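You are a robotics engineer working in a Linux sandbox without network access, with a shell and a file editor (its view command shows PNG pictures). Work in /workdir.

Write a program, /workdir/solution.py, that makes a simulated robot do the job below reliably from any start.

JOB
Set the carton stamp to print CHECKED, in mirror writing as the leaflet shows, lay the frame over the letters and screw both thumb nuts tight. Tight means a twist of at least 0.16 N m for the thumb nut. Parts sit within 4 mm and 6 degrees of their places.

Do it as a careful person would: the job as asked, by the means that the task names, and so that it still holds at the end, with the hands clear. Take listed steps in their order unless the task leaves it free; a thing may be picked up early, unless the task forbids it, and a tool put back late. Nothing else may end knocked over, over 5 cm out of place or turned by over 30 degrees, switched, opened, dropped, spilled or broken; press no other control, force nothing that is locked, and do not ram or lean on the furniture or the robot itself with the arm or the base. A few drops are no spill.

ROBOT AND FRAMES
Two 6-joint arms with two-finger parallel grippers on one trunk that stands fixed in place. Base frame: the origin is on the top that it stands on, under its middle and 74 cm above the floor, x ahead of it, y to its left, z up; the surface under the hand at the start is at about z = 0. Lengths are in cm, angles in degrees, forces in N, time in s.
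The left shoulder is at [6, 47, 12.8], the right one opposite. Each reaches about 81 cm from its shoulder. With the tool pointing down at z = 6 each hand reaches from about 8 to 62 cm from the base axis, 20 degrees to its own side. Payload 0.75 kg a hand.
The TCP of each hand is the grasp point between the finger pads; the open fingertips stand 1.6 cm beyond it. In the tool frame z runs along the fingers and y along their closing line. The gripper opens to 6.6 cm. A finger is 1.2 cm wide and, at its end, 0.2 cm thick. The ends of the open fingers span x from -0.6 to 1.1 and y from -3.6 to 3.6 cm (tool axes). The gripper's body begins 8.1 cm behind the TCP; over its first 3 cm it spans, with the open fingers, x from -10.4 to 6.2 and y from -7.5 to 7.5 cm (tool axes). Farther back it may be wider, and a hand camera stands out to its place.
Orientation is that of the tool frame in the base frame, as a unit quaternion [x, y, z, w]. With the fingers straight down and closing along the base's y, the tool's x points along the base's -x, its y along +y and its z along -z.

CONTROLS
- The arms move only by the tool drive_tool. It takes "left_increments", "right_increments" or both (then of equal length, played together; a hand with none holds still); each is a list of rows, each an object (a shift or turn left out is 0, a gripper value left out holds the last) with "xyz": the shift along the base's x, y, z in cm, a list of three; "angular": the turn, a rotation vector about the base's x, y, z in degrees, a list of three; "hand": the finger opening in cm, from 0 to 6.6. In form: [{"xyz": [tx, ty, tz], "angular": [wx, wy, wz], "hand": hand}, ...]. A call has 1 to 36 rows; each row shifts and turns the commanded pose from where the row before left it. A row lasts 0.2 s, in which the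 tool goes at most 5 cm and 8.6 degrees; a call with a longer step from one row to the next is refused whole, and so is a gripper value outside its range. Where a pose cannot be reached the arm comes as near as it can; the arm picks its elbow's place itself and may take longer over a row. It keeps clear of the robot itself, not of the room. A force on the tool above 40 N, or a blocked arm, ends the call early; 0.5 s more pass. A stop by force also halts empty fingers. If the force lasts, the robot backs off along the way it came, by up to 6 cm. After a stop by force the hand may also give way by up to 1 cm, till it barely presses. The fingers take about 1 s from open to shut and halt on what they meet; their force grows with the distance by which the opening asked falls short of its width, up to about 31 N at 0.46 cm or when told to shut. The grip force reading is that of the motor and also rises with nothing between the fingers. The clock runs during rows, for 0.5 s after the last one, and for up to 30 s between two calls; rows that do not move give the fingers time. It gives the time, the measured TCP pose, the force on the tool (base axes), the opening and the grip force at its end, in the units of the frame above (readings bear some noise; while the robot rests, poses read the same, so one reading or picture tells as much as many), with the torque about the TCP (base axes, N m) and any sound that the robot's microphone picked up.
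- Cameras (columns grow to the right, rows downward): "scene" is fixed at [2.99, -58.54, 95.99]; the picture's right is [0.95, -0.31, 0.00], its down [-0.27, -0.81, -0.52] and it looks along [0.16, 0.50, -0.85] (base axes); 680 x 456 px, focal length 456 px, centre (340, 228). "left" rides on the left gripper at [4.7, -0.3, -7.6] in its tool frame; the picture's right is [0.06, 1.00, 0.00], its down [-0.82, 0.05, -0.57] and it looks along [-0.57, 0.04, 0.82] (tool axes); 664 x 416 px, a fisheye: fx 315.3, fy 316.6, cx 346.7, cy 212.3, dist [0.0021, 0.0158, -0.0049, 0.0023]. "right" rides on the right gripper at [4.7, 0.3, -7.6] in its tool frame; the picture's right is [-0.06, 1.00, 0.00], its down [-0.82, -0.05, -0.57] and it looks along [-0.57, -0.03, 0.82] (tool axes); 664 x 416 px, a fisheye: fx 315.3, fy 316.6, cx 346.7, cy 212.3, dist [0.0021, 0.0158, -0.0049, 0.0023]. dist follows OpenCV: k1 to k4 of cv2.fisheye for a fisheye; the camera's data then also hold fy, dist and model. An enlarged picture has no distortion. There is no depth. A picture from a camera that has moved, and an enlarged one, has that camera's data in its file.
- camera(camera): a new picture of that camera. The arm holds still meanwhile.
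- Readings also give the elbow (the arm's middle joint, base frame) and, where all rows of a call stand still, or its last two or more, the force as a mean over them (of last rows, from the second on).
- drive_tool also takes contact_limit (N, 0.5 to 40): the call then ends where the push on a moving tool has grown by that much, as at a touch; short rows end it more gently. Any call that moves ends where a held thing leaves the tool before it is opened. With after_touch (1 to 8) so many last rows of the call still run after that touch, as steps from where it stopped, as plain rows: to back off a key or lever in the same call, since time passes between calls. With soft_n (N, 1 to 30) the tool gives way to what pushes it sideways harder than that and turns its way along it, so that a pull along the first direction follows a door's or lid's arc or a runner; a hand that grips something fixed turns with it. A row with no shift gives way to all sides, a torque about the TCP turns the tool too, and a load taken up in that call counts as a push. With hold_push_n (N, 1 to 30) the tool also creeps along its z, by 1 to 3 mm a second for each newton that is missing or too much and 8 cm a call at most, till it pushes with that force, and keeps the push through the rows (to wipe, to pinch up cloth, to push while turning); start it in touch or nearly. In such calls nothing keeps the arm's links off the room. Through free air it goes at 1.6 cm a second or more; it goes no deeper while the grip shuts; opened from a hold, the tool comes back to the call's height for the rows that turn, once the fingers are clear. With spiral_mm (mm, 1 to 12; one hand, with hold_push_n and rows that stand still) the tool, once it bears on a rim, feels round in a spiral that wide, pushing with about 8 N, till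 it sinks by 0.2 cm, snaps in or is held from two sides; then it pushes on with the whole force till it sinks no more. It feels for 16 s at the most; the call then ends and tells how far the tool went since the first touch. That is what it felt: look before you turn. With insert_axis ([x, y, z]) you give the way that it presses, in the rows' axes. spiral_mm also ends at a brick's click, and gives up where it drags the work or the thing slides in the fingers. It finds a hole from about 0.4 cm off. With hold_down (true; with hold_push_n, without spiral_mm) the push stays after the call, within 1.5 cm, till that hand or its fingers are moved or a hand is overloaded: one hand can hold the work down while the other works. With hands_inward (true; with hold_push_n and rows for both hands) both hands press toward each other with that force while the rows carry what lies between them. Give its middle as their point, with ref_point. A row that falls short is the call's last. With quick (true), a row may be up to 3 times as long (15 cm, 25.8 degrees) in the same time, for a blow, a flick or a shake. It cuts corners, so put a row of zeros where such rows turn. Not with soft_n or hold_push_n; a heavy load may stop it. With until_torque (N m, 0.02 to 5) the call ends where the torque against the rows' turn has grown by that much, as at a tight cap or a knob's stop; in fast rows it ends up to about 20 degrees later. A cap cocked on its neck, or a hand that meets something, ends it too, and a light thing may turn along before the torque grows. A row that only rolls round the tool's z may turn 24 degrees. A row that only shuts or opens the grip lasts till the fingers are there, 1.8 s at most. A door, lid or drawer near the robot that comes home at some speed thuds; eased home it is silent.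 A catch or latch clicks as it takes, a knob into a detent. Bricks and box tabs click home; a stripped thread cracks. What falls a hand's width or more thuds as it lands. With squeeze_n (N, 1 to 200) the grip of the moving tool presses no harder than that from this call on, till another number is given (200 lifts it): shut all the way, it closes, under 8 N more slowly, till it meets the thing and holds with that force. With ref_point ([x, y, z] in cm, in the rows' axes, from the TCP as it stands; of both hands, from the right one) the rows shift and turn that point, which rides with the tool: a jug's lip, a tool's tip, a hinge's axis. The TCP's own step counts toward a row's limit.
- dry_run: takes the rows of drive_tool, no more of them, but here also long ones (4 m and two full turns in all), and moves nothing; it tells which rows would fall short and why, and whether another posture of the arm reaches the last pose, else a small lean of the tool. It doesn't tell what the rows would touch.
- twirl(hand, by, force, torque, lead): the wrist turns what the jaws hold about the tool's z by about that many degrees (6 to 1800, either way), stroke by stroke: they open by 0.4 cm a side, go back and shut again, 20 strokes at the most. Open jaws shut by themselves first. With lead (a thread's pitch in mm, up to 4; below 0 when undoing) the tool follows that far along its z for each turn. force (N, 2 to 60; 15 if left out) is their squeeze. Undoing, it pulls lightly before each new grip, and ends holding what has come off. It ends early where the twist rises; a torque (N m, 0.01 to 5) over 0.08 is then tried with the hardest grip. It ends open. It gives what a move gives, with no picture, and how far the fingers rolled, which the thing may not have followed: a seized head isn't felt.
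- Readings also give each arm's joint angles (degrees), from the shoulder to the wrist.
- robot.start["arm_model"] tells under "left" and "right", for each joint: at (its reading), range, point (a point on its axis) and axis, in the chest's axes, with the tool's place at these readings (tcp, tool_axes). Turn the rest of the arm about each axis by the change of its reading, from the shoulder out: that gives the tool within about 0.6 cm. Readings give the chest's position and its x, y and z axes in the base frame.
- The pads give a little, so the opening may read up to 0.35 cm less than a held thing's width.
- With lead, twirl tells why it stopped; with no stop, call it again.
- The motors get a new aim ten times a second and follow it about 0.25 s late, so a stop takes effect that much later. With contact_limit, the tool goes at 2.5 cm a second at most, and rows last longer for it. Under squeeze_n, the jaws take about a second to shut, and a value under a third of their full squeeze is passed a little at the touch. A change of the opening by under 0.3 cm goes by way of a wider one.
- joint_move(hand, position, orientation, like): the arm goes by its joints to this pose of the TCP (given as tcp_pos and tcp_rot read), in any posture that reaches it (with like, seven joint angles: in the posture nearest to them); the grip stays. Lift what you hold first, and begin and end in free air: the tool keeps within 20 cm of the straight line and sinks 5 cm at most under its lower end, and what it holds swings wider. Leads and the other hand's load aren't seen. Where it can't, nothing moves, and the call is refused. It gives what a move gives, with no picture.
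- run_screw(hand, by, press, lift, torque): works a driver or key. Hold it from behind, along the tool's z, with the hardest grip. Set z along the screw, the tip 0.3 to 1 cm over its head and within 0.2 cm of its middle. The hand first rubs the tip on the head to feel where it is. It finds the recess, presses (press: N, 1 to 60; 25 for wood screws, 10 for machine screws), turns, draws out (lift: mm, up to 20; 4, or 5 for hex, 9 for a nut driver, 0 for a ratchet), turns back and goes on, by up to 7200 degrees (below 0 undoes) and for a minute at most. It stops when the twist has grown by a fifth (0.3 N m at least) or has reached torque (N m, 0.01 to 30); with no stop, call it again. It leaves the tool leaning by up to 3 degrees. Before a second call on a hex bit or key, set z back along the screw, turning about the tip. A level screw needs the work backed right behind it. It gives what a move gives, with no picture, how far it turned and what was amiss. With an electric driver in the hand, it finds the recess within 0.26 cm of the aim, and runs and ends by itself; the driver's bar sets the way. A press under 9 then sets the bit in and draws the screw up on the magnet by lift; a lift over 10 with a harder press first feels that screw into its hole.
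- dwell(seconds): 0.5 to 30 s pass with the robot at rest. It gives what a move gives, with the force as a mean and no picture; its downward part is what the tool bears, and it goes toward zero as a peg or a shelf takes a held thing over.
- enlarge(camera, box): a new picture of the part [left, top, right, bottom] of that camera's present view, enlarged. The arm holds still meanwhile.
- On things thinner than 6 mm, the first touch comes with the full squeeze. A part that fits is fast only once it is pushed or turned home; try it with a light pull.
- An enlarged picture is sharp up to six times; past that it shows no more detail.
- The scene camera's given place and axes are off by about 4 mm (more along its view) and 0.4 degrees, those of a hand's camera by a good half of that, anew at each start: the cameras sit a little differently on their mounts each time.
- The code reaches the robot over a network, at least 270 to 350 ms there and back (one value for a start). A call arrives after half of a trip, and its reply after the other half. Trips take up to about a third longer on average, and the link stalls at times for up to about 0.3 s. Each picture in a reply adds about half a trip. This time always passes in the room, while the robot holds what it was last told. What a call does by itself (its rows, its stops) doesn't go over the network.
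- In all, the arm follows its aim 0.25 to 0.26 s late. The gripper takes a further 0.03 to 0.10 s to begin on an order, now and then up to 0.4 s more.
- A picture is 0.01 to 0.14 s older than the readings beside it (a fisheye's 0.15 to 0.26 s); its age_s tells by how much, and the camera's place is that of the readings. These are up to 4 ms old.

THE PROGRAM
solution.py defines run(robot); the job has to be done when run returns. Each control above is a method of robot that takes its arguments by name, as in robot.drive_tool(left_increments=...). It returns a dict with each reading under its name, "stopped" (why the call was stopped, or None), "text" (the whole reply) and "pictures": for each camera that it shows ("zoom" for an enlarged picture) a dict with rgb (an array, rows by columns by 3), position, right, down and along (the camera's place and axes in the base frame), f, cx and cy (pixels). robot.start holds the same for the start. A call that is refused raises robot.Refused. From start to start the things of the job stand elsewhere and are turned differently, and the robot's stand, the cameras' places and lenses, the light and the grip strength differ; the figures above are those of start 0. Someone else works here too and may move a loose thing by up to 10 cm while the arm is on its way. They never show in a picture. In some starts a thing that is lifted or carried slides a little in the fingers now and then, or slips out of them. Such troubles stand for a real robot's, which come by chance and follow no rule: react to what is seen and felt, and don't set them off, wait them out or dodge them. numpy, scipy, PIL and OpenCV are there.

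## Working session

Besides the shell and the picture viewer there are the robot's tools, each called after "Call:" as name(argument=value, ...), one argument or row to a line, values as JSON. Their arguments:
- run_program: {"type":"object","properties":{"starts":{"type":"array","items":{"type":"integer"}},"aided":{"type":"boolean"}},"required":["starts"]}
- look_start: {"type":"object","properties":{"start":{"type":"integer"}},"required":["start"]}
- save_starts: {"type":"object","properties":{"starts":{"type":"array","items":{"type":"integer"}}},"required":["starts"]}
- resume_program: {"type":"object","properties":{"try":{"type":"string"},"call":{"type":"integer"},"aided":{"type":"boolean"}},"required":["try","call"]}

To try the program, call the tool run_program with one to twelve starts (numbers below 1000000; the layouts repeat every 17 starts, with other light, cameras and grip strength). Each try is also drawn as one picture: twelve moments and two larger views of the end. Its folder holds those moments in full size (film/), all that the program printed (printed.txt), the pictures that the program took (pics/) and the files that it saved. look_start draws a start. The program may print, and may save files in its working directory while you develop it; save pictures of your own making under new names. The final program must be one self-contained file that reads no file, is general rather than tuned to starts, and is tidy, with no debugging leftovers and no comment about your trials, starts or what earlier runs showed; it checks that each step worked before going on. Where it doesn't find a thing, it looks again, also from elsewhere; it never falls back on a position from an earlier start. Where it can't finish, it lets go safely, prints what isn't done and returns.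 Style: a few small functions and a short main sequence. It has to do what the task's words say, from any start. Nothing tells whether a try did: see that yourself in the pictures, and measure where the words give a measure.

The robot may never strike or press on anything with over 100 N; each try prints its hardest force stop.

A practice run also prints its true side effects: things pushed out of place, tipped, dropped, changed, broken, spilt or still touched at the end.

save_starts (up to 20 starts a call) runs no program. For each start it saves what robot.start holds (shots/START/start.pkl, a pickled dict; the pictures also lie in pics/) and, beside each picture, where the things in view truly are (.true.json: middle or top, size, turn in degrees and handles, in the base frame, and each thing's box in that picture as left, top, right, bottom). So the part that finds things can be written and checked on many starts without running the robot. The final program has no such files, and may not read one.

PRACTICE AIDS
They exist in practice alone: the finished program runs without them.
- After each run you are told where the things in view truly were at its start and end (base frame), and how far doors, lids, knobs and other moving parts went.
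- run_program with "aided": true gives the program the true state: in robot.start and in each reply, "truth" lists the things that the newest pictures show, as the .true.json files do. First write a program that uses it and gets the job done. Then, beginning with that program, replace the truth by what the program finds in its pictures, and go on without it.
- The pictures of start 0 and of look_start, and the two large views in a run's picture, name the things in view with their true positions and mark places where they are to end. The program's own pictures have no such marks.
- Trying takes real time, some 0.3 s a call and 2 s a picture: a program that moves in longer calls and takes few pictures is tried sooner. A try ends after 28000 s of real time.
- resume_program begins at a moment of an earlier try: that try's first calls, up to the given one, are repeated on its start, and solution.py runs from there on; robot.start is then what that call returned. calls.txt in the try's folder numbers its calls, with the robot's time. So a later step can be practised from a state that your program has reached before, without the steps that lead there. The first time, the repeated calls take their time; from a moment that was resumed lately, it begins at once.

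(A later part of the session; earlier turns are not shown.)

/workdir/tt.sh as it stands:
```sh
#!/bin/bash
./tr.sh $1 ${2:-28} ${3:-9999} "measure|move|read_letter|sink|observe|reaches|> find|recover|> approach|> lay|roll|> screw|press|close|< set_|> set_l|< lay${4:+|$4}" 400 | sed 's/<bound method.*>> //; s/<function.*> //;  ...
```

```bash
cd /workdir; grep -n "lay_frame" runs/024_start55/trace.txt | cut -c1-200; L=$(grep -n "> lay_frame" runs/024_start55/trace.txt | head -1 | cut -d: -f1); sed -n "$L,+75p" runs/024_start55/trace.txt | grep -v "reaches" | cut -c1-200
```

```text
380: 410  621.6 > lay_frame  frame (0.00 0.00 0.20 y0.0 t0.0)
430: 479  713.0 < lay_frame  = None 
 410  621.6 > lay_frame  frame (0.00 0.00 0.20 y0.0 t0.0)
 410  621.6 > find  frame (0.00 0.00 0.20 y0.0 t0.0)
 410  621.6 < find  = frame(30.10 -25.22 1.53 y116.5 t1.1) 
 410  621.6 > approach  frame(30.10 -25.22 1.53 y116.5 t1.1) (0.00 0.00 0.20 y0.0 t0.0)
 416  635.9   move right (30.11 -24.89 9.73 y-63.5 t178.9) 0.80 = None n1 miss [-0.18 -0.42 -0.4  -0.45  0.38 -0.59] F [-0.1, -0.4, 0.1]
 417  635.9   measure   frame (29.72 -25.56 1.74 y116.5 t0.0) [3 3 3 0.30 0.30 30] = (29.73 -25.57 1.72 y116.5 t0.1) #417 sh0.98 e [ 0.54 -0.04  0.25 -0.95  0.72 -0.4 ]
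 417  635.9   inspect  right frame(30.10 -25.22 1.53 y116.5 t1.1) = None #417
 418  635.9 < approach  = Pick(0.00 right hand(0.28 0.00 1.20 y180.0 t180.0) True) 
 419  639.2   move right (29.60 -25.32 5.72 y-63.5 t179.9) 0.15 = None n1 miss [-0.02  0.01  0.01 -0.35  0.14  0.13] F [1.0, 0.8, -0.1]
 420  639.2   measure   frame (29.72 -25.57 1.78 y116.3 t0.0) [3 3 3 0.30 0.30 30] = (29.74 -25.60 1.77 y116.3 t0.1) #420 sh0.98 e [ 0.54 -0.11  0.28 -0.72  0.8  -0.36]
 420  639.2   inspect  right frame(29.73 -25.57 1.72 y116.5 t0.1) = None #420
 422  643.4   move right (29.61 -25.35 2.97 y-63.7 t179.9) 0.10 = None n2 miss [ 0.06  0.03  0.14  0.08  0.   -0.03] F [0.5, 0.5, 1.2]
 423  645.3   close right = None w 5.08
 425  646.9   measure_held  right  = None #425 sh0.98 grip [ 0.28  0.02  1.06  0.4  -0.57  0.05]
 430  656.4   move right (20.30 1.07 15.16 y-90.1 t179.3) 0.50 = None n3 miss [-0.    0.1   0.24  0.56 -0.17  0.16] F [0.8, 1.7, -2.0]
 431  656.4   measure_held  right  = None #431 sh0.97 grip [ 0.45  0.02  1.07  0.7  -0.94  0.18]
 431  656.4   measure   stamp (20.27 0.79 9.10 y-90.2 t0.0) [0.02 0.02 0.02 0.10 0.10 0.10] 1.00 = (20.26 0.78 9.09 y-90.2 t0.0) #431 sh0.95 e [ 0.68  0.38  0.26 -1.28 -0.13 -1.27]
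 431  656.4   observe  right = (0.23 0.04 4.87 y179.7 t0.2) [  0.23   0.04   4.87   0.23  -0.28 179.72]
 439  666.5   sink right (20.29 1.25 13.47 y-90.0 t178.8) 0.45 = None n8 miss [-0.06 -0.1   0.09  0.01  0.03  0.03] F [0.5, 0.5, 1.3]
 440  666.5   measure_held  right  = None #440 sh0.97 grip [ 0.47  0.02  1.06  0.48 -1.03  0.08]
 440  666.5   measure   stamp (20.26 0.78 9.10 y-90.2 t0.0) [0.02 0.02 0.02 0.10 0.10 0.10] 1.00 = (20.26 0.80 9.11 y-90.2 t0.0) #440 sh0.91 e [ 0.69  0.33  0.19 -1.12 -0.14 -1.2 ]
 440  666.5   observe  right = (-0.04 0.05 3.15 y-179.9 t0.3) [  -0.04    0.05    3.15   -0.38   -0.31 -179.88]
 443  671.0   sink right (20.29 1.32 12.55 y-90.1 t178.9) 0.25 = None n3 miss [-0.01  0.03  0.04  0.    0.38 -0.06] F [0.9, 1.0, 0.7]
 444  671.0   measure_held  right  = None #444 sh0.97 grip [ 0.48  0.03  1.06  0.52 -1.08  0.05]
 444  671.0   measure   stamp (20.26 0.79 9.10 y-90.2 t0.0) [0.02 0.02 0.02 0.10 0.10 0.10] 1.00 = (20.27 0.80 9.11 y-90.2 t0.0) #444 sh0.91 e [ 0.69  0.31  0.15 -1.08 -0.14 -1.12]
 444  671.0   observe  right = (0.02 0.00 2.31 y-179.8 t0.4) [   0.02    0.      2.31   -0.13    0.63 -179.84]
 450  679.0   sink right (20.31 1.34 10.05 y-90.1 t178.8) 0.25 = None n6 miss [ 0.12 -0.05 -1.98 -0.09  0.09 -0.16] F [-2.2, -2.2, 5.2]
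 451  679.0   measure_held  right  = None #451 sh0.96 grip [ 0.48  0.03  1.05  0.56 -1.68  0.01]
 451  679.0   measure   stamp (20.27 0.80 9.10 y-90.2 t0.0) [0.02 0.02 0.02 0.10 0.10 0.10] 1.00 = (20.28 0.78 9.10 y-90.2 t0.0) #451 sh0.92 e [ 0.7   0.32  0.16 -1.17 -0.16 -0.99]
 451  679.0   observe  right = (-0.11 -0.11 1.90 y-179.7 t0.6) [  -0.11   -0.11    1.9    -0.93    0.22 -179.69]
 454  683.7   move right (20.32 1.34 14.34 y-90.2 t178.2) 0.40 = None n3 miss [-0.13 -0.06  0.32  0.43  0.1   0.22] F [0.4, -0.2, -2.4]
 455  683.7   measure_held  right  = None #455 sh0.97 grip [ 0.46  0.01  1.09  0.64 -9.61  0.07]
 455  683.7   measure   stamp (20.27 0.79 9.10 y-90.2 t0.0) [0.02 0.02 0.02 0.10 0.10 0.10] 1.00 = (20.27 0.78 9.09 y-90.2 t0.0) #455 sh0.90 e [ 0.69  0.4   0.16 -1.13 -0.1  -0.99]
 455  683.7   observe  right = (-0.16 0.15 3.86 y179.8 t7.6) [ -0.16   0.15   3.86  11.89  -0.28 179.35]
 459  689.6   sink right (20.30 1.43 13.40 y-90.1 t170.4) 0.45 = None n4 miss [-0.05 -0.21 -0.11 -0.54  0.2  -0.02] F [0.6, 1.3, 0.5]
 460  689.6   measure_held  right  = None #460 sh0.97 grip [ 0.46  0.02  1.1   0.75 -9.91 -0.01]
 460  689.6   measure   stamp (20.27 0.79 9.10 y-90.2 t0.0) [0.02 0.02 0.02 0.10 0.10 0.10] 1.00 = (20.28 0.78 9.10 y-90.2 t0.0) #460 sh0.97 e [ 0.71  0.43  0.16 -1.11 -0.12 -0.95]
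 460  689.6   observe  right = (-0.26 0.05 3.39 y-179.9 t0.9) [  -0.26    0.05    3.39   -1.34    0.48 -179.87]
 464  695.1   sink right (20.31 1.56 12.50 y-90.1 t170.1) 0.25 = None n4 miss [-0.05 -0.03  0.38 -0.07  0.01 -0.05] F [0.5, 2.0, 0.3]
 465  695.1   measure_held  right  = None #465 sh0.97 grip [ 0.4   0.02  1.1   0.8  -9.61  0.07]
 465  695.1   measure   stamp (20.28 0.79 9.10 y-90.2 t0.0) [0.02 0.02 0.02 0.10 0.10 0.10] 1.00 = (20.28 0.77 9.10 y-90.2 t0.0) #465 sh0.97 e [ 0.7   0.44  0.18 -1.18 -0.15 -0.91]
 465  695.1   observe  right = (-0.25 0.04 2.02 y180.0 t0.3) [ -0.25   0.04   2.02  -0.52  -0.11 179.99]
 475  707.3   sink right (20.32 1.48 10.02 y-90.0 t170.4) 0.25 = None n10 miss [ 0.05 -0.05 -0.71 -0.43  0.01 -0.09] F [0.5, 5.6, 9.5]
 476  707.3   measure_held  right  = None #476 sh0.94 grip [ 0.4   0.02  1.12  0.8  -9.97  0.04]
 476  707.3   measure   stamp (20.28 0.78 9.10 y-90.2 t0.0) [0.02 0.02 0.02 0.10 0.10 0.10] 1.00 = (20.28 0.76 9.10 y-90.2 t0.0) #476 sh0.96 e [ 0.71  0.45  0.21 -1.32 -0.18 -0.88]
 476  707.3   observe  right = (-0.22 -0.04 0.62 y-179.9 t0.6) [  -0.22   -0.04    0.62   -1.      0.03 -179.9 ]
 479  713.0   measure   stamp (20.28 0.77 9.10 y-90.2 t0.0) [0.02 0.02 0.02 0.10 0.10 0.10] 1.00 = (20.28 0.77 9.10 y-90.2 t0.0) #479 sh0.98 e [ 0.68  0.46  0.2  -1.61 -0.05 -1.08]
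 479  713.0   check  right frame(-0.22 -0.04 0.62 y-179.9 t0.6) (0.00 0.00 0.20 y180.0 t0.0) [0.35 0.25 0.30 4 1.50 2] = None #479 sh0.96 miss [-0.05 -0.05 -0.11 -0.09 -0.01  0.04]
 479  713.0 < lay_frame  = None 
 479  713.0 > screw_nut  nut (9.95 0.00 1.00 y0.0 t0.0)
 479  713.0 > find  nut (9.95 0.00 1.00 y0.0 t0.0)
 479  713.0 < find  = nut(3.22 -19.62 0.03 y-38.5 t2.1) 
 479  713.0 > approach  nut(3.22 -19.62 0.03 y-38.5 t2.1) (9.95 0.00 1.00 y0.0 t0.0)
 483  737.7   move right (3.01 -19.78 8.32 y141.5 t177.9) 0.80 = None n1 miss [-0.09  0.17 -0.5  -0.78 -0.13 -0.33] F [-0.7, 0.8, 1.4]
 484  737.7   measure   nut (3.24 -19.87 0.68 y-38.5 t0.0) [3 3 3 0.30 0.30 30] = (3.23 -19.86 0.70 y-33.9 t0.0) #484 sh0.95 e [ 0.49  0.5   0.32 -0.79 -1.01 -1.27]
 484  737.7   inspect  right nut(3.22 -19.62 0.03 y-38.5 t2.1) = None #484
 485  737.7 < approach  = Pick(0.00 right hand(0.10 0.00 1.30 y180.0 t180.0) True) 
 487  746.6   move right (3.31 -19.92 4.80 y146.1 t180.0) 0.15 = None n2 miss [ 0.02  0.    0.15 -0.06 -0.06  0.16] F [-0.5, 0.1, 0.9]
 488  746.6   measure   nut (3.27 -19.88 0.69 y-33.9 t0.0) [3 3 3 0.30 0.30 30] = (3.27 -19.89 0.68 y-31.8 t0.0) #488 sh0.94 e [ 0.52  0.46  0.32 -0.73 -1.01 -1.19]
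 488  746.6   inspect  right nut(3.23 -19.86 0.70 y-33.9 t0.0) = None #488
 491  751.5   move right (3.35 -19.94 1.98 y148.2 t180.0) 0.10 = None n3 miss [-0.09  0.06  0.12  0.08  0.11  0.15] F [-0.1, 1.0, 2.6]
 492  752.8   close right = None w 2.38
 494  754.3   measure_held  right  = None #494 sh0.93 grip [ 0.16  0.01  1.2  -0.33  0.05 -0.18]
 497  761.7   move right (20.30 -9.33 15.40 y109.7 t179.7) 0.50 = None n1 miss [-0.17 -0.29 -0.55 -0.47  0.38  0.33] F [-0.6, 0.2, -0.2]
 498  761.7   measure_held  right  = None #498 sh0.93 grip [ 0.15  0.02  1.23 -0.43  0.08 -0.19]
 498  761.7   measure   stamp (20.28 0.77 9.10 y-90.2 t0.0) [0.02 0.02 0.02 0.10 0.10 0.10] 1.00 = (20.29 0.76 9.10 y-90.2 t0.0) #498 sh0.75 e [ 0.57  0.31  0.16 -1.35 -0.   -0.93]
 498  761.7   observe  right = (9.66 0.15 5.59 y19.8 t0.7) [ 9.66  0.15  5.59  0.51  0.44 19.77]
 503  768.6   sink right (20.30 -9.32 13.73 y109.7 t179.6) 0.45 = None n5 miss [ 0.    0.11  0.33 -0.06 -0.04 -0.08] F [-0.5, 0.4, 0.9]
 504  768.6   measure_held  right  = None #504 sh0.93 grip [ 0.14  0.02  1.23 -0.72  0.13 -0.19]
 504  768.6   measure   stamp (20.29 0.76 9.10 y-90.2 t0.0) [0.02 0.02 0.02 0.10 0.10 0.10] 1.00 = (20.28 0.76 9.10 y-90.2 t0.0) #504 sh0.84 e [ 0.58  0.28  0.17 -1.32 -0.01 -0.88]
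 504  768.6   observe  right = (10.06 0.01 3.06 y20.1 t0.3) [10.06  0.01  3.06  0.23  0.17 20.08]
 507  773.3   sink right (20.30 -9.32 12.83 y109.7 t179.3) 0.25 = None n3 miss [ 0.11 -0.01 -0.06 -0.18  0.05  0.02] F [-0.4, 0.9, 0.9]
```

View /workdir/runs/024_start55/film.png

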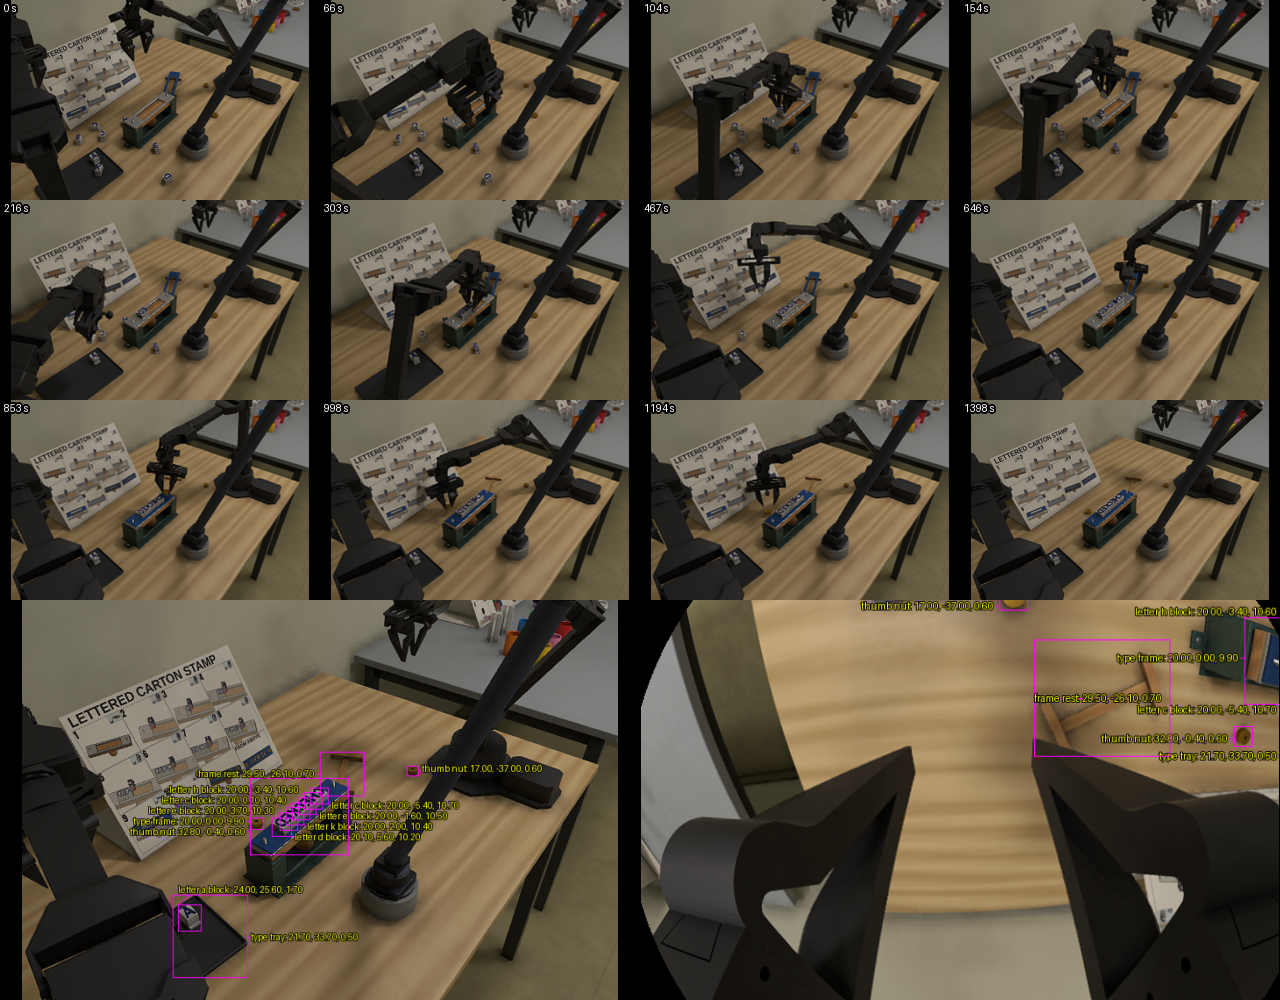

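```bash
cd /workdir && L=$(grep -n "^ 507 " runs/024_start55/trace.txt | head -1 | cut -d: -f1); sed -n "$L,+60p" runs/024_start55/trace.txt | grep -v "reaches" | cut -c1-200
```

```text
 507  773.3   sink right (20.30 -9.32 12.83 y109.7 t179.3) 0.25 = None n3 miss [ 0.11 -0.01 -0.06 -0.18  0.05  0.02] F [-0.4, 0.9, 0.9]
 508  773.3   measure_held  right  = None #508 sh0.93 grip [ 0.15  0.02  1.23 -0.69  0.08 -0.19]
 508  773.3   measure   stamp (20.28 0.76 9.10 y-90.2 t0.0) [0.02 0.02 0.02 0.10 0.10 0.10] 1.00 = (20.29 0.76 9.10 y-90.1 t0.0) #508 sh0.84 e [ 0.58  0.27  0.16 -1.32 -0.05 -0.87]
 508  773.3   observe  right = (9.93 -0.11 2.56 y20.0 t0.1) [ 9.93 -0.11  2.56  0.09  0.11 19.99]
 514  781.1   sink right (20.30 -9.32 11.03 y109.7 t179.3) 0.25 = None n6 miss [-0.02  0.01 -1.26  0.1   0.19  0.41] F [0.2, -2.6, 8.6]
 515  781.1   measure_held  right  = None #515 sh0.93 grip [ 0.15  0.02  1.22 -0.66  0.18 -0.19]
 515  781.1   measure   stamp (20.29 0.76 9.10 y-90.2 t0.0) [0.02 0.02 0.02 0.10 0.10 0.10] 1.00 = (20.29 0.76 9.10 y-90.2 t0.0) #515 sh0.84 e [ 0.58  0.27  0.17 -1.31 -0.06 -0.84]
 515  781.1   observe  right = (9.96 0.02 1.98 y19.6 t0.1) [ 9.96  0.02  1.98  0.13 -0.04 19.6 ]
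 518  786.2   move right (20.30 -9.32 14.62 y109.7 t179.3) 0.40 = None n3 miss [-0.04 -0.06  0.24 -0.19 -0.02 -0.22] F [0.7, 0.9, -1.2]
 519  786.2   measure_held  right  = None #519 sh0.93 grip [ 0.14  0.02  1.24 -0.7  -0.02 -0.21]
 519  786.2   measure   stamp (20.29 0.76 9.10 y-90.2 t0.0) [0.02 0.02 0.02 0.10 0.10 0.10] 1.00 = (20.29 0.76 9.10 y-90.2 t0.0) #519 sh0.82 e [ 0.57  0.29  0.17 -1.33 -0.03 -0.88]
 519  786.2   observe  right = (9.89 0.04 4.06 y20.3 t0.1) [ 9.89  0.04  4.06  0.08  0.01 20.25]
 523  791.9   sink right (20.30 -9.32 13.74 y109.6 t179.3) 0.45 = None n4 miss [ 0.05  0.17  0.21 -0.29  0.13 -0.11] F [-0.3, 1.1, 0.4]
 524  791.9   measure_held  right  = None #524 sh0.93 grip [ 0.14  0.02  1.23 -0.82  0.08 -0.21]
 524  791.9   measure   stamp (20.29 0.77 9.10 y-90.2 t0.0) [0.02 0.02 0.02 0.10 0.10 0.10] 1.00 = (20.29 0.76 9.10 y-90.1 t0.0) #524 sh0.83 e [ 0.57  0.28  0.17 -1.32 -0.04 -0.86]
 524  791.9   observe  right = (10.11 -0.05 3.19 y20.1 t0.5) [10.11 -0.05  3.19  0.28  0.38 20.11]
 527  796.8   sink right (20.31 -9.24 12.83 y109.6 t179.2) 0.25 = None n3 miss [ 0.    0.09  0.02  0.2  -0.08 -0.03] F [-0.6, -1.2, -0.7]
 528  796.8   measure_held  right  = None #528 sh0.93 grip [ 0.14  0.02  1.23 -0.78 -0.02 -0.21]
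 528  796.8   measure   stamp (20.29 0.76 9.10 y-90.2 t0.0) [0.02 0.02 0.02 0.10 0.10 0.10] 1.00 = (20.29 0.76 9.10 y-90.1 t0.0) #528 sh0.86 e [ 0.58  0.27  0.17 -1.31 -0.05 -0.85]
 528  796.8   observe  right = (9.96 -0.00 2.48 y20.0 t0.3) [ 9.96 -0.    2.48 -0.14 -0.29 20.03]
 535  805.8   sink right (20.31 -9.24 11.03 y109.6 t179.2) 0.25 = None n7 miss [-0.03 -0.11 -1.28 -0.13  0.09 -0.13] F [0.9, 3.7, 9.7]
 536  805.8   measure_held  right  = None #536 sh0.93 grip [ 0.15  0.02  1.22 -0.64 -0.1  -0.23]
 536  805.8   measure   stamp (20.29 0.76 9.10 y-90.2 t0.0) [0.02 0.02 0.02 0.10 0.10 0.10] 1.00 = (20.29 0.76 9.10 y-90.2 t0.0) #536 sh0.85 e [ 0.58  0.27  0.17 -1.31 -0.06 -0.84]
 536  805.8   observe  right = (9.75 0.03 1.99 y20.1 t0.0) [ 9.75  0.03  1.99 -0.01  0.02 20.15]
 538  809.2   move right (20.31 -9.33 14.62 y109.6 t179.4) 0.40 = None n2 miss [-0.02 -0.01  0.03  0.19 -0.17 -0.01] F [-0.4, -0.1, -1.7]
 539  809.2   measure_held  right  = None #539 sh0.93 grip [ 0.14  0.02  1.23 -0.7   0.04 -0.26]
 539  809.2   measure   stamp (20.29 0.76 9.10 y-90.2 t0.0) [0.02 0.02 0.02 0.10 0.10 0.10] 1.00 = (20.29 0.76 9.10 y-90.2 t0.0) #539 sh0.81 e [ 0.57  0.29  0.17 -1.33 -0.04 -0.88]
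 539  809.2   observe  right = (9.95 0.02 4.26 y20.0 t0.2) [ 9.95  0.02  4.26 -0.16 -0.02 20.04]
 544  816.0   sink right (20.31 -9.32 13.73 y109.6 t179.3) 0.45 = None n5 miss [ 0.02  0.03  0.08 -0.18  0.16  0.25] F [-0.4, -1.1, 0.0]
 545  816.0   measure_held  right  = None #545 sh0.93 grip [ 0.14  0.02  1.23 -0.77  0.05 -0.26]
 545  816.0   measure   stamp (20.29 0.76 9.10 y-90.2 t0.0) [0.02 0.02 0.02 0.10 0.10 0.10] 1.00 = (20.29 0.77 9.10 y-90.2 t0.0) #545 sh0.84 e [ 0.58  0.28  0.18 -1.32 -0.05 -0.87]
 545  816.0   observe  right = (9.97 -0.01 3.33 y19.7 t0.3) [ 9.97 -0.01  3.33  0.26  0.17 19.74]
 549  821.7   sink right (20.31 -9.40 12.83 y109.6 t179.2) 0.25 = None n4 miss [ 0.05 -0.03  0.   -0.11 -0.   -0.49] F [-0.2, 1.1, 0.9]
 550  821.7   measure_held  right  = None #550 sh0.93 grip [ 0.14  0.02  1.23 -0.7  -0.   -0.23]
 550  821.7   measure   stamp (20.29 0.77 9.10 y-90.2 t0.0) [0.02 0.02 0.02 0.10 0.10 0.10] 1.00 = (20.29 0.77 9.10 y-90.2 t0.0) #550 sh0.85 e [ 0.58  0.27  0.18 -1.31 -0.06 -0.85]
 550  821.7   observe  right = (10.00 -0.05 2.50 y20.5 t0.1) [10.   -0.05  2.5  -0.05  0.04 20.46]
 556  829.5   sink right (20.31 -9.40 11.03 y109.6 t179.3) 0.25 = None n6 miss [-0.05  0.07 -1.19  0.09  0.14  0.26] F [-0.6, -1.1, 4.9]
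 557  829.5   measure_held  right  = None #557 sh0.93 grip [ 0.15  0.02  1.23 -0.56 -0.01 -0.22]
 557  829.5   measure   stamp (20.29 0.77 9.10 y-90.2 t0.0) [0.02 0.02 0.02 0.10 0.10 0.10] 1.00 = (20.28 0.77 9.10 y-90.2 t0.0) #557 sh0.84 e [ 0.58  0.26  0.18 -1.3  -0.05 -0.84]
 557  829.5   observe  right = (10.09 0.05 1.89 y19.7 t0.2) [10.09  0.05  1.89 -0.02 -0.15 19.73]
 561  835.4   move right (20.30 -9.32 14.63 y109.6 t179.4) 0.40 = None n4 miss [ 0.03 -0.2   0.33 -0.58  0.11 -0.25] F [0.1, -0.1, -1.8]
 562  835.4   measure_held  right  = None #562 sh0.93 grip [ 0.14  0.02  1.23 -0.65 -0.03 -0.22]
 562  835.4   measure   stamp (20.29 0.77 9.10 y-90.2 t0.0) [0.02 0.02 0.02 0.10 0.10 0.10] 1.00 = (20.29 0.77 9.10 y-90.2 t0.0) #562 sh0.83 e [ 0.58  0.29  0.18 -1.33 -0.03 -0.88]
 562  835.4   observe  right = (9.74 -0.03 3.96 y20.3 t0.6) [ 9.74 -0.03  3.96  0.29  0.56 20.26]
 566  841.0   sink right (20.30 -9.32 13.73 y109.6 t179.4) 0.45 = None n4 miss [-0.03  0.13 -0.   -0.44  0.21 -0.02] F [0.6, 0.5, 0.7]
 567  841.0   measure_held  right  = None #567 sh0.93 grip [ 0.14  0.02  1.23 -0.76 -0.08 -0.23]
 567  841.0   measure   stamp (20.29 0.77 9.10 y-90.2 t0.0) [0.02 0.02 0.02 0.10 0.10 0.10] 1.00 = (20.29 0.77 9.10 y-90.2 t0.0) #567 sh0.82 e [ 0.58  0.28  0.18 -1.32 -0.02 -0.86]
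 567  841.0   observe  right = (10.07 0.03 3.41 y20.0 t0.6) [10.07  0.03  3.41  0.41  0.38 20.03]
 571  847.2   sink right (20.38 -9.32 12.83 y109.6 t179.2) 0.25 = None n4 miss [ 0.   -0.14  0.06  0.02  0.02 -0.14] F [-0.9, -0.8, 0.3]
 572  847.2   measure_held  right  = None #572 sh0.93 grip [ 0.15  0.02  1.23 -0.73 -0.22 -0.21]
 572  847.2   measure   stamp (20.29 0.77 9.10 y-90.2 t0.0) [0.02 0.02 0.02 0.10 0.10 0.10] 1.00 = (20.28 0.77 9.10 y-90.2 t0.0) #572 sh0.86 e [ 0.59  0.27  0.18 -1.31 -0.02 -0.86]
 572  847.2   observe  right = (9.81 0.08 2.44 y20.1 t0.2) [ 9.81  0.08  2.44 -0.01 -0.16 20.12]
 580  857.3   sink right (20.37 -9.33 11.02 y109.6 t179.2) 0.25 = None n8 miss [-0.02  0.16 -0.77  0.77 -0.29 -0.3 ] F [-3.5, -6.4, 10.4]
 581  857.3   measure_held  right  = None #581 sh0.93 grip [ 0.14  0.01  1.2  -0.78  0.52 -0.2 ]
 581  857.3   measure   stamp (20.28 0.77 9.10 y-90.2 t0.0) [0.02 0.02 0.02 0.10 0.10 0.10] 1.00 = (20.29 0.77 9.10 y-90.1 t0.0) #581 sh0.83 e [ 0.59  0.26  0.18 -1.29 -0.04 -0.83]
 581  857.3   observe  right = (10.14 0.07 1.49 y20.3 t0.5) [10.14  0.07  1.49 -0.48  0.03 20.29]
 583  861.0   move right (20.31 -9.31 14.61 y109.6 t179.1) 0.40 = None n2 miss [ 0.1  -0.12 -0.11 -0.08  0.07  0.35] F [0.6, 0.6, -2.0]
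 584  861.0   measure_held  right  = None #584 sh0.92 grip [ 0.15  0.02  1.21 -0.83 -0.56 -0.17]
 584  861.0   measure   stamp (20.28 0.77 9.10 y-90.2 t0.0) [0.02 0.02 0.02 0.10 0.10 0.10] 1.00 = None #584 sh0.00 e [ 0.58  0.3   0.18 -1.33 -0.03 -0.9 ]
 584  861.0   measure   stamp (20.28 0.77 9.10 y-90.2 t0.0) [0.02 0.02 0.02 0.10 0.10 0.10] 2.00 = None #584 sh0.41 e [ 0.58  0.3   0.18 -1.33 -0.03 -0.9 ]
 584  861.0 ! observe the stamp is not seen where it should be
```

```bash
cd /workdir && L=$(grep -n "> screw_nut" runs/024_start51/trace.txt | sed -n 2p | cut -d: -f1); sed -n "$L,\$p" runs/024_start51/trace.txt | grep -v "reaches\|measure \|> find\|> approach\|> recover\|! screw\|> screw\|read_letter\|sink right.*0.45" | sed 's/<bound method.*>> //; s/<function.*> //' | cut -c1-170 | head -150
```

```text
 789 1357.1 < find  = nut(40.86 -17.96 -0.16 y119.9 t1.8) 
 794 1376.7   move right (42.85 -18.20 7.90 y0.4 t165.3) 0.80 = None n1 miss [-0.3   0.05 -0.42 -0.44  0.2   0.01] F [1.2, 0.3, 1.4]
 795 1376.7   inspect  right nut(40.86 -17.96 -0.16 y119.9 t1.8) = None #795
 796 1376.7 < approach  = Pick(2.12 right hand(-0.12 -0.21 1.28 y-120.0 t165.0) True) 
 801 1389.6   move right (41.80 -18.08 4.40 y-0.9 t165.0) 0.15 = None n5 miss [ 0.03  0.1   0.12  0.11 -0.21  0.09] F [-1.7, -2.3, -0.8]
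 802 1389.6   inspect  right nut(40.84 -18.06 0.41 y119.1 t0.0) = None #802
 806 1395.8   move right (41.03 -18.08 1.67 y0.5 t165.0) 0.10 = None n4 miss [ 0.06 -0.06 -0.04 -0.04 -0.13  0.04] F [0.9, 1.4, 3.2]
 807 1397.2   close right = None w 2.35
 809 1398.7   measure_held  right  = None #809 sh0.92 grip [ 0.32  0.02  1.28  8.13 14.06 59.87]
 810 1401.4 SOUND ['heard: thud']
 811 1402.5 STOPPED drive_tool stopped in row 2 (right hand): the held thing left the tool; the commanded pose is now the measured one
 818 1417.2   recognise  [ 40.32 -20.04   0.8 ] nut 0 = nut(40.41 -20.03 1.11 y150.7 t87.6) sh0.78 bl0.00 seen1.00 #816
 818 1417.2   recognise  [ 40.42 -20.07   0.8 ] nut 0 = nut(40.31 -20.20 1.14 y149.6 t83.6) sh0.75 bl0.00 seen1.00 #818
 818 1417.2 < recover  = None 
 818 1417.2 < find  = nut(40.41 -20.03 1.11 y150.7 t87.6) 
 823 1442.7   move right (38.61 -25.56 7.25 y-128.8 t134.7) 0.80 = None n2 miss [ 0.17  0.09  0.3  -0.18 -0.07  0.02] F [-1.3, 0.1, 0.5]
 824 1442.7   inspect  right nut(40.41 -20.03 1.11 y150.7 t87.6) = None #824
 827 1455.4   move right (38.08 -26.95 6.08 y-135.9 t127.0) 0.80 = None n1 miss [-0.38 -0.11 -0.23  0.3   0.26 -0.06] F [0.3, 1.0, 0.2]
 828 1455.4   inspect  right nut(40.82 -21.00 0.81 y147.3 t91.7) = None #828
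 829 1455.4 < approach  = Pick(14.23 right hand(-0.18 1.03 -0.97 y-80.0 t36.0) False) 
 831 1465.5   move right (39.40 -23.97 3.36 y-134.7 t128.3) 0.15 = None n2 miss [ 0.06  0.09  0.14  0.28 -0.11 -0.04] F [-1.6, -0.9, 1.2]
 832 1465.5   inspect  right nut(40.59 -21.08 0.54 y148.5 t93.1) = None #832
 835 1470.7   move right (40.40 -21.67 1.70 y-129.0 t133.5) 0.10 = None n3 miss [-0.19  0.13 -0.18 -0.28 -0.19  0.48] F [-4.7, -4.7, 6.8]
 836 1472.0   close right = None w 2.38
 838 1473.5   measure_held  right  = None #838 sh0.90 grip [  0.2    0.     1.24 117.57  98.31  37.6 ]
 838 1473.5 > set_down  right (-9.95 0.00 1.00 y0.0 t0.0)
 844 1496.2 STOPPED drive_tool stopped in row 1 (right hand): the held thing left the tool; the commanded pose is now the measured one
 844 1496.2 ! move the nut has slipped out of the fingers
 844 1496.2 ! set_down the nut has slipped out of the fingers
 852 1509.7   recognise  [ 13.64 -19.4    0.8 ] nut 0 = nut(13.69 -19.25 -0.31 y59.5 t2.3) sh0.92 bl0.00 seen1.00 #852
 852 1509.7 < recover  = None 
 852 1509.7 < find  = nut(13.69 -19.25 -0.31 y59.5 t2.3) 
 856 1530.4   move right (13.83 -19.49 7.99 y-120.5 t177.7) 0.80 = None n1 miss [-0.02  0.05 -0.1   0.02  0.24  0.38] F [-0.5, -0.3, 1.2]
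 857 1530.4   inspect  right nut(13.69 -19.25 -0.31 y59.5 t2.3) = None #857
 858 1530.4 < approach  = Pick(0.25 right hand(0.10 0.00 1.30 y180.0 t180.0) True) 
 859 1538.9   move right (13.71 -19.24 4.77 y-119.7 t180.0) 0.15 = None n1 miss [-0.1  -0.04  0.06 -0.13 -0.28  0.08] F [-0.5, 0.2, 1.0]
 860 1538.9   inspect  right nut(13.66 -19.32 0.67 y60.3 t0.0) = None #860
 862 1542.9   move right (13.72 -19.16 1.85 y-117.4 t180.0) 0.10 = None n2 miss [ 0.02  0.01  0.09  0.15 -0.04 -0.64] F [0.0, 1.3, 0.7]
 863 1544.4   close right = None w 2.40
 865 1545.9   measure_held  right  = None #865 sh0.93 grip [ 0.    0.01  1.28  0.22 -0.27  0.66]
 869 1556.7   move right (29.67 0.10 15.48 y110.3 t179.7) 0.50 = None n2 miss [-0.07  0.07  0.22 -0.06  0.03 -0.03] F [1.7, 5.9, 0.9]
 870 1556.7   measure_held  right  = None #870 sh0.91 grip [-0.01  0.01  1.29  0.47  0.36  0.71]
 870 1556.7   observe  right = (-9.95 0.08 4.87 y20.1 t0.8) [-9.95  0.08  4.87 -0.34  0.72 20.14]
 876 1563.7   measure_held  right  = None #876 sh0.93 grip [0.   0.01 1.26 0.46 0.68 0.76]
 876 1563.7   observe  right = (-9.98 -0.04 3.31 y20.2 t0.6) [-9.98 -0.04  3.31  0.14  0.61 20.22]
 883 1573.2   sink right (29.66 0.12 12.86 y110.4 t179.2) 0.25 = None n7 miss [-0.05 -0.04  0.28  0.02  0.14 -0.  ] F [0.5, 2.2, 0.6]
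 884 1573.2   measure_held  right  = None #884 sh0.93 grip [0.02 0.02 1.23 0.28 0.9  0.81]
 884 1573.2   observe  right = (-10.03 0.05 2.26 y20.0 t0.3) [-10.03   0.05   2.26   0.26   0.19  19.96]
 894 1586.0   sink right (29.67 0.10 11.03 y110.4 t179.1) 0.25 = None n10 miss [-0.02 -0.05 -0.27 -0.16  0.31  0.16] F [-0.7, -1.1, 5.2]
 895 1586.0   measure_held  right  = None #895 sh0.92 grip [0.02 0.03 1.22 0.13 0.78 0.86]
 895 1586.0   observe  right = (-10.02 0.02 0.99 y19.8 t0.5) [-10.02   0.02   0.99   0.52   0.01  19.81]
 896 1589.0 > set_down  right (-9.95 0.00 1.00 y0.0 t0.0)
 903 1611.1   move right (15.49 -8.97 3.02 y-0.9 t179.2) 0.30 = None n3 miss [-0.06  0.12  0.11  0.35 -0.08  0.06] F [-0.2, -2.4, 0.1]
 904 1614.8   press right 2 14 = None tool (15.67 -8.55 1.98 y-0.9 t179.3) F [0.3, 0.0, 0.9] | 
 906 1618.1 < set_down  = None 
 906 1618.1 < recover  = None 
 906 1618.1 < find  = nut(15.68 -8.57 0.60 y178.3 t180.0) 
 911 1637.2   move right (10.77 -10.19 7.23 y18.3 t144.0) 0.80 = None n1 miss [-0.04  0.2  -0.73 -1.11 -0.08  0.03] F [-0.2, 0.2, 2.0]
 912 1637.2   inspect  right nut(15.68 -8.57 0.60 y178.3 t180.0) = None #912
 913 1637.2 < approach  = Pick(10.76 right hand(0.99 -0.36 -0.97 y160.0 t36.0) False) 
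 914 1643.8   move right (12.54 -9.80 3.46 y18.9 t143.0) 0.15 = None n1 miss [ 0.11 -0.    0.01 -0.03  0.29 -0.16] F [-0.4, 0.5, 1.3]
 915 1643.8   inspect  right nut(15.17 -8.98 0.27 y178.3 t178.8) = None #915
 917 1647.8   move right (14.16 -9.19 1.26 y19.4 t143.3) 0.10 = None n2 miss [ 0.31  0.39 -0.01  0.41  0.17 -0.09] F [-3.9, -9.9, 11.0]
 918 1649.3   close right = None w 2.38
 920 1650.8   measure_held  right  = None #920 sh0.91 grip [  0.55   0.01   1.61 163.46  29.43  53.  ]
 920 1650.8 > set_down  right (-9.95 0.00 1.00 y0.0 t0.0)
 926 1673.3   move right (14.11 -18.55 4.14 y-79.7 t141.8) 0.30 = None n2 miss [ 0.21  0.12  0.16  0.13 -0.32  0.14] F [-0.1, 0.1, 0.8]
 927 1677.0   press right 2 14 = None tool (14.07 -18.49 2.93 y-80.2 t141.7) F [0.1, -0.1, 0.8] | 
 929 1679.7 < set_down  = None 
 929 1679.7 < find  = nut(13.96 -17.93 1.22 y9.8 t90.0) 
 934 1699.2   move right (12.99 -12.15 7.32 y-80.0 t138.0) 0.80 = None n1 miss [-0.07 -0.27 -0.18 -0.43  0.47 -0.06] F [-0.2, 1.1, 1.4]
 935 1699.2   inspect  right nut(13.96 -17.93 1.22 y9.8 t90.0) = None #935
 941 1721.4   move left (11.78 -12.36 7.21 y102.0 t137.3) 0.80 = None n1 miss [-0.04  0.29 -0.76  0.76  0.04 -0.21] F [0.2, -0.7, 1.6]
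 942 1721.4   inspect  left nut(12.88 -17.77 0.82 y13.7 t90.7) = None #942
 943 1721.4 < approach  = Pick(6.06 left hand(1.19 -0.43 0.76 y160.0 t132.0) False) 
 945 1731.4   move left (12.51 -15.22 4.61 y99.2 t137.9) 0.15 = None n2 miss [-0.12  0.04  0.05 -0.12  0.17  0.25] F [-0.2, 4.0, 0.7]
 946 1731.4   inspect  left nut(12.93 -17.83 1.27 y9.6 t90.1) = None #946
 947 1734.3   move left (12.86 -17.00 2.55 y100.0 t138.3) 0.10 = None n1 miss [-0.01 -0.02  0.01  0.17 -0.13  0.18] F [-0.6, 4.5, 0.4]
 948 1736.0   close left = None w 2.31
 950 1737.6   measure_held  left  = None #950 sh0.91 grip [  0.27   0.01   1.43   8.28 -47.9  -18.65]
 950 1737.6 > set_down  left (-9.95 0.00 1.00 y0.0 t0.0)
 952 1756.4 ! set_down the nut has slipped out of the fingers
 960 1771.6   recognise  [ 11.42 -14.2    0.8 ] nut 0 = nut(11.47 -14.00 -0.31 y-98.6 t2.1) sh0.85 bl0.00 seen1.00 #958
 960 1771.6   recognise  [ 11.6  -14.24   0.8 ] nut 0 = nut(11.51 -14.09 -0.16 y159.2 t2.1) sh0.90 bl0.00 seen1.00 #960
 960 1771.6 < recover  = None 
 960 1771.6 < find  = nut(11.51 -14.09 -0.16 y159.2 t2.1) 
 964 1789.2   move right (11.51 -14.35 8.14 y-20.8 t177.9) 0.80 = None n1 miss [-0.05 -0.09 -0.37  0.01 -0.18 -0.02] F [0.7, -0.7, 1.4]
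 965 1789.2   inspect  right nut(11.51 -14.09 -0.16 y159.2 t2.1) = None #965
 966 1789.2 < approach  = Pick(0.22 right hand(0.10 0.00 1.30 y180.0 t180.0) True) 
 971 1802.4   move right (11.36 -14.15 4.81 y-19.2 t180.0) 0.15 = None n5 miss [-0.06 -0.03  0.09  0.13  0.26  0.32] F [-0.1, 1.4, -0.6]
 972 1802.4   inspect  right nut(11.45 -14.18 0.71 y160.8 t0.0) = None #972
 975 1807.5   move right (11.30 -14.17 1.92 y-19.6 t180.0) 0.10 = None n3 miss [ 0.06 -0.03  0.07 -0.22  0.24 -0.28] F [0.4, 1.1, 1.0]
 976 1808.9   close right = None w 2.35
 978 1810.5   measure_held  right  = None #978 sh0.91 grip [ 0.1   0.02  1.22 -0.14 -1.15  0.26]
 982 1818.5   move right (29.57 0.11 15.42 y9.9 t178.8) 0.50 = None n2 miss [-0.03 -0.04  0.02  0.27  0.45 -0.18] F [2.0, 4.2, -0.1]
 983 1818.5   measure_held  right  = None #983 sh0.90 grip [ 0.08  0.02  1.28 -0.11 -1.48  0.24]
 983 1818.5   observe  right = (-10.03 0.09 5.02 y-79.6 t0.3) [-10.03   0.09   5.02   0.32   0.01 -79.63]
 991 1827.5   measure_held  right  = None #991 sh0.92 grip [ 0.08  0.01  1.28 -0.23 -1.75  0.27]
 991 1827.5   observe  right = (-9.94 0.03 3.50 y-80.0 t0.4) [ -9.94   0.03   3.5   -0.24   0.31 -80.03]
 996 1834.5   sink right (29.58 0.10 12.88 y9.9 t178.2) 0.25 = None n5 miss [-0.03 -0.04  0.07  0.11 -0.07  0.24] F [-0.4, 0.5, 0.1]
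 997 1834.5   measure_held  right  = None #997 sh0.91 grip [ 0.08  0.01  1.27 -0.33 -1.89  0.26]
 997 1834.5   observe  right = (-9.99 0.05 2.44 y-80.2 t0.3) [ -9.99   0.05   2.44  -0.01  -0.36 -80.22]
1007 1846.8   sink right (29.57 0.09 11.07 y9.9 t178.1) 0.25 = None n10 miss [ 0.03  0.05 -0.33 -0.12  0.07 -0.06] F [-0.7, -2.3, 7.6]
1008 1846.8   measure_held  right  = None #1008 sh0.93 grip [ 0.1   0.01  1.2  -0.03 -2.28  0.26]
1008 1846.8   observe  right = (-9.92 0.01 1.12 y-79.9 t0.5) [ -9.92   0.01   1.12  -0.58  -0.04 -79.91]
1009 1850.0 > set_down  right (-9.95 0.00 1.00 y0.0 t0.0)
1016 1865.1   move right (15.35 -8.99 3.00 y-0.3 t177.7) 0.30 = None n3 miss [ 0.06  0.1   0.16  0.55 -0.11  0.05] F [-0.8, -2.5, -0.1]
1017 1868.8   press right 2 14 = None tool (15.38 -8.70 1.85 y-0.4 t177.8) F [-0.5, -0.3, 3.3] | 
1019 1871.9 < set_down  = None 
1019 1871.9 < recover  = None 
1019 1871.9 < find  = nut(15.53 -8.72 0.60 y179.5 t180.0) 
1024 1887.8   move right (10.67 -10.44 7.23 y19.5 t144.0) 0.80 = None n1 miss [-0.09  0.32 -0.87 -0.92  0.01 -0.06] F [0.4, 1.5, 1.5]
1025 1887.8   inspect  right nut(15.53 -8.72 0.60 y179.5 t180.0) = None #1025
1026 1887.8 < approach  = Pick(10.76 right hand(0.99 -0.36 -0.97 y160.0 t36.0) False) 
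1027 1893.9   move right (12.60 -10.02 3.43 y20.2 t143.4) 0.15 = None n1 miss [ 0.06  0.09  0.11 -0.2   0.06  0.07] F [-0.1, 0.5, 0.1]
1028 1893.9   inspect  right nut(15.19 -9.16 0.22 y179.5 t178.9) = None #1028
1029 1897.0 STOPPED drive_tool stopped in row 2 (right hand): the force on the tool changed by as much as was asked; the commanded pose now lies on the row's line, as far
1030 1898.1   move right (14.15 -9.44 1.23 y20.7 t143.6) 0.10 = None n2 miss [ 0.36  0.62 -0.11  0.85  0.14  0.11] F [0.5, -1.4, 0.2]
1031 1899.5   close right = None w 2.30
1033 1901.0   measure_held  right  = None #1033 sh0.93 grip [  0.66  -0.01   1.86 164.14  29.85  52.87]
1033 1901.0 > set_down  right (-9.95 0.00 1.00 y0.0 t0.0)
1035 1911.9 SOUND ['heard: thud']
1036 1913.0 STOPPED drive_tool stopped in row 2 (right hand): the held thing left the tool; the commanded pose is now the measured one
1036 1913.0 ! set_down the nut has slipped out of the fingers
1043 1927.3   recognise  [ 16.05 -10.4    0.8 ] nut 0 = nut(16.09 -10.18 -0.47 y41.3 t2.1) sh0.90 bl0.00 seen1.00 #1043
1043 1927.3 < recover  = None 
1043 1927.3 < find  = nut(16.09 -10.18 -0.47 y41.3 t2.1) 
1047 1943.5   move right (15.99 -10.44 7.82 y-18.7 t177.9) 0.80 = None n1 miss [-0.26  0.27 -0.25 -0.51 -0.3  -0.23] F [0.6, 0.5, 2.2]
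1048 1943.5   inspect  right nut(16.09 -10.18 -0.47 y41.3 t2.1) = None #1048
1049 1943.5 < approach  = Pick(0.21 right hand(-0.05 0.09 1.30 y-60.0 t180.0) True) 
1052 1952.7   move right (15.88 -10.20 4.78 y-22.8 t180.0) 0.15 = None n3 miss [-0.07  0.01  0.15 -0.16  0.03 -0.09] F [-0.5, -0.5, 0.2]
1053 1952.7   inspect  right nut(15.97 -10.24 0.68 y37.2 t0.0) = None #1053
1056 1957.7   move right (15.83 -10.20 1.88 y-25.2 t180.0) 0.10 = None n3 miss [-0.09 -0.01  0.15 -0.1   0.09  0.02] F [1.5, 4.6, 4.3]
1057 1959.0   close right = None w 2.37
1059 1960.5   measure_held  right  = None #1059 sh0.91 grip [  0.03   0.02   1.16   0.42   0.28 -60.14]
1063 1972.5   move right (29.70 0.07 15.36 y149.5 t179.5) 0.50 = None n2 miss [-0.05  0.01  0.23 -0.06 -0.06  0.21] F [2.9, 6.6, 0.5]
1064 1972.5   measure_held  right  = None #1064 sh0.93 grip [  0.03   0.02   1.18   0.73   0.43 -60.12]
1064 1972.5   observe  right = (-10.02 0.03 4.84 y-60.3 t0.2) [-10.02   0.03   4.84  -0.15  -0.21 -60.3 ]
1069 1977.9   measure_held  right  = None #1069 sh0.93 grip [  0.04   0.02   1.16   0.85   0.36 -60.09]
1069 1977.9   observe  right = (-9.91 -0.07 3.12 y-60.3 t0.4) [ -9.91  -0.07   3.12   0.35   0.18 -60.26]
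1077 1987.7   sink right (29.72 0.05 12.76 y149.6 t179.1) 0.25 = None n8 miss [-0.16 -0.09  0.12 -0.26  0.2   0.13] F [1.0, 1.2, 0.9]
1078 1987.7   measure_held  right  = None #1078 sh0.93 grip [  0.05   0.02   1.15   0.92   0.15 -60.07]
1078 1987.7   observe  right = (-10.07 0.16 2.40 y-60.1 t0.4) [-10.07   0.16   2.4    0.27   0.36 -60.15]
1090 2002.3   sink right (29.73 0.05 10.95 y149.6 t179.1) 0.25 = None n12 miss [-0.05 -0.05 -0.25  0.05  0.32 -0.15] F [-1.7, -3.8, 11.8]
1091 2002.3   measure_held  right  = None #1091 sh0.92 grip [  0.07   0.02   1.08   1.08  -0.15 -60.03]
1091 2002.3   observe  right = (-10.00 0.04 1.03 y-59.9 t0.7) [-10.     0.04   1.03   0.68   0.17 -59.87]
1092 2005.0 > set_down  right (-9.95 0.00 1.00 y0.0 t0.0)
1099 2019.9   move right (15.57 -8.94 2.87 y-120.0 t179.0) 0.30 = None n3 miss [0.04 0.13 0.04 0.48 0.02 0.05] F [-1.3, -3.2, 0.8]
1100 2023.7   press right 2 14 = None tool (15.67 -8.57 1.87 y-120.1 t179.2) F [-0.7, -0.2, -0.3] | 
1102 2026.5 < set_down  = None 
```

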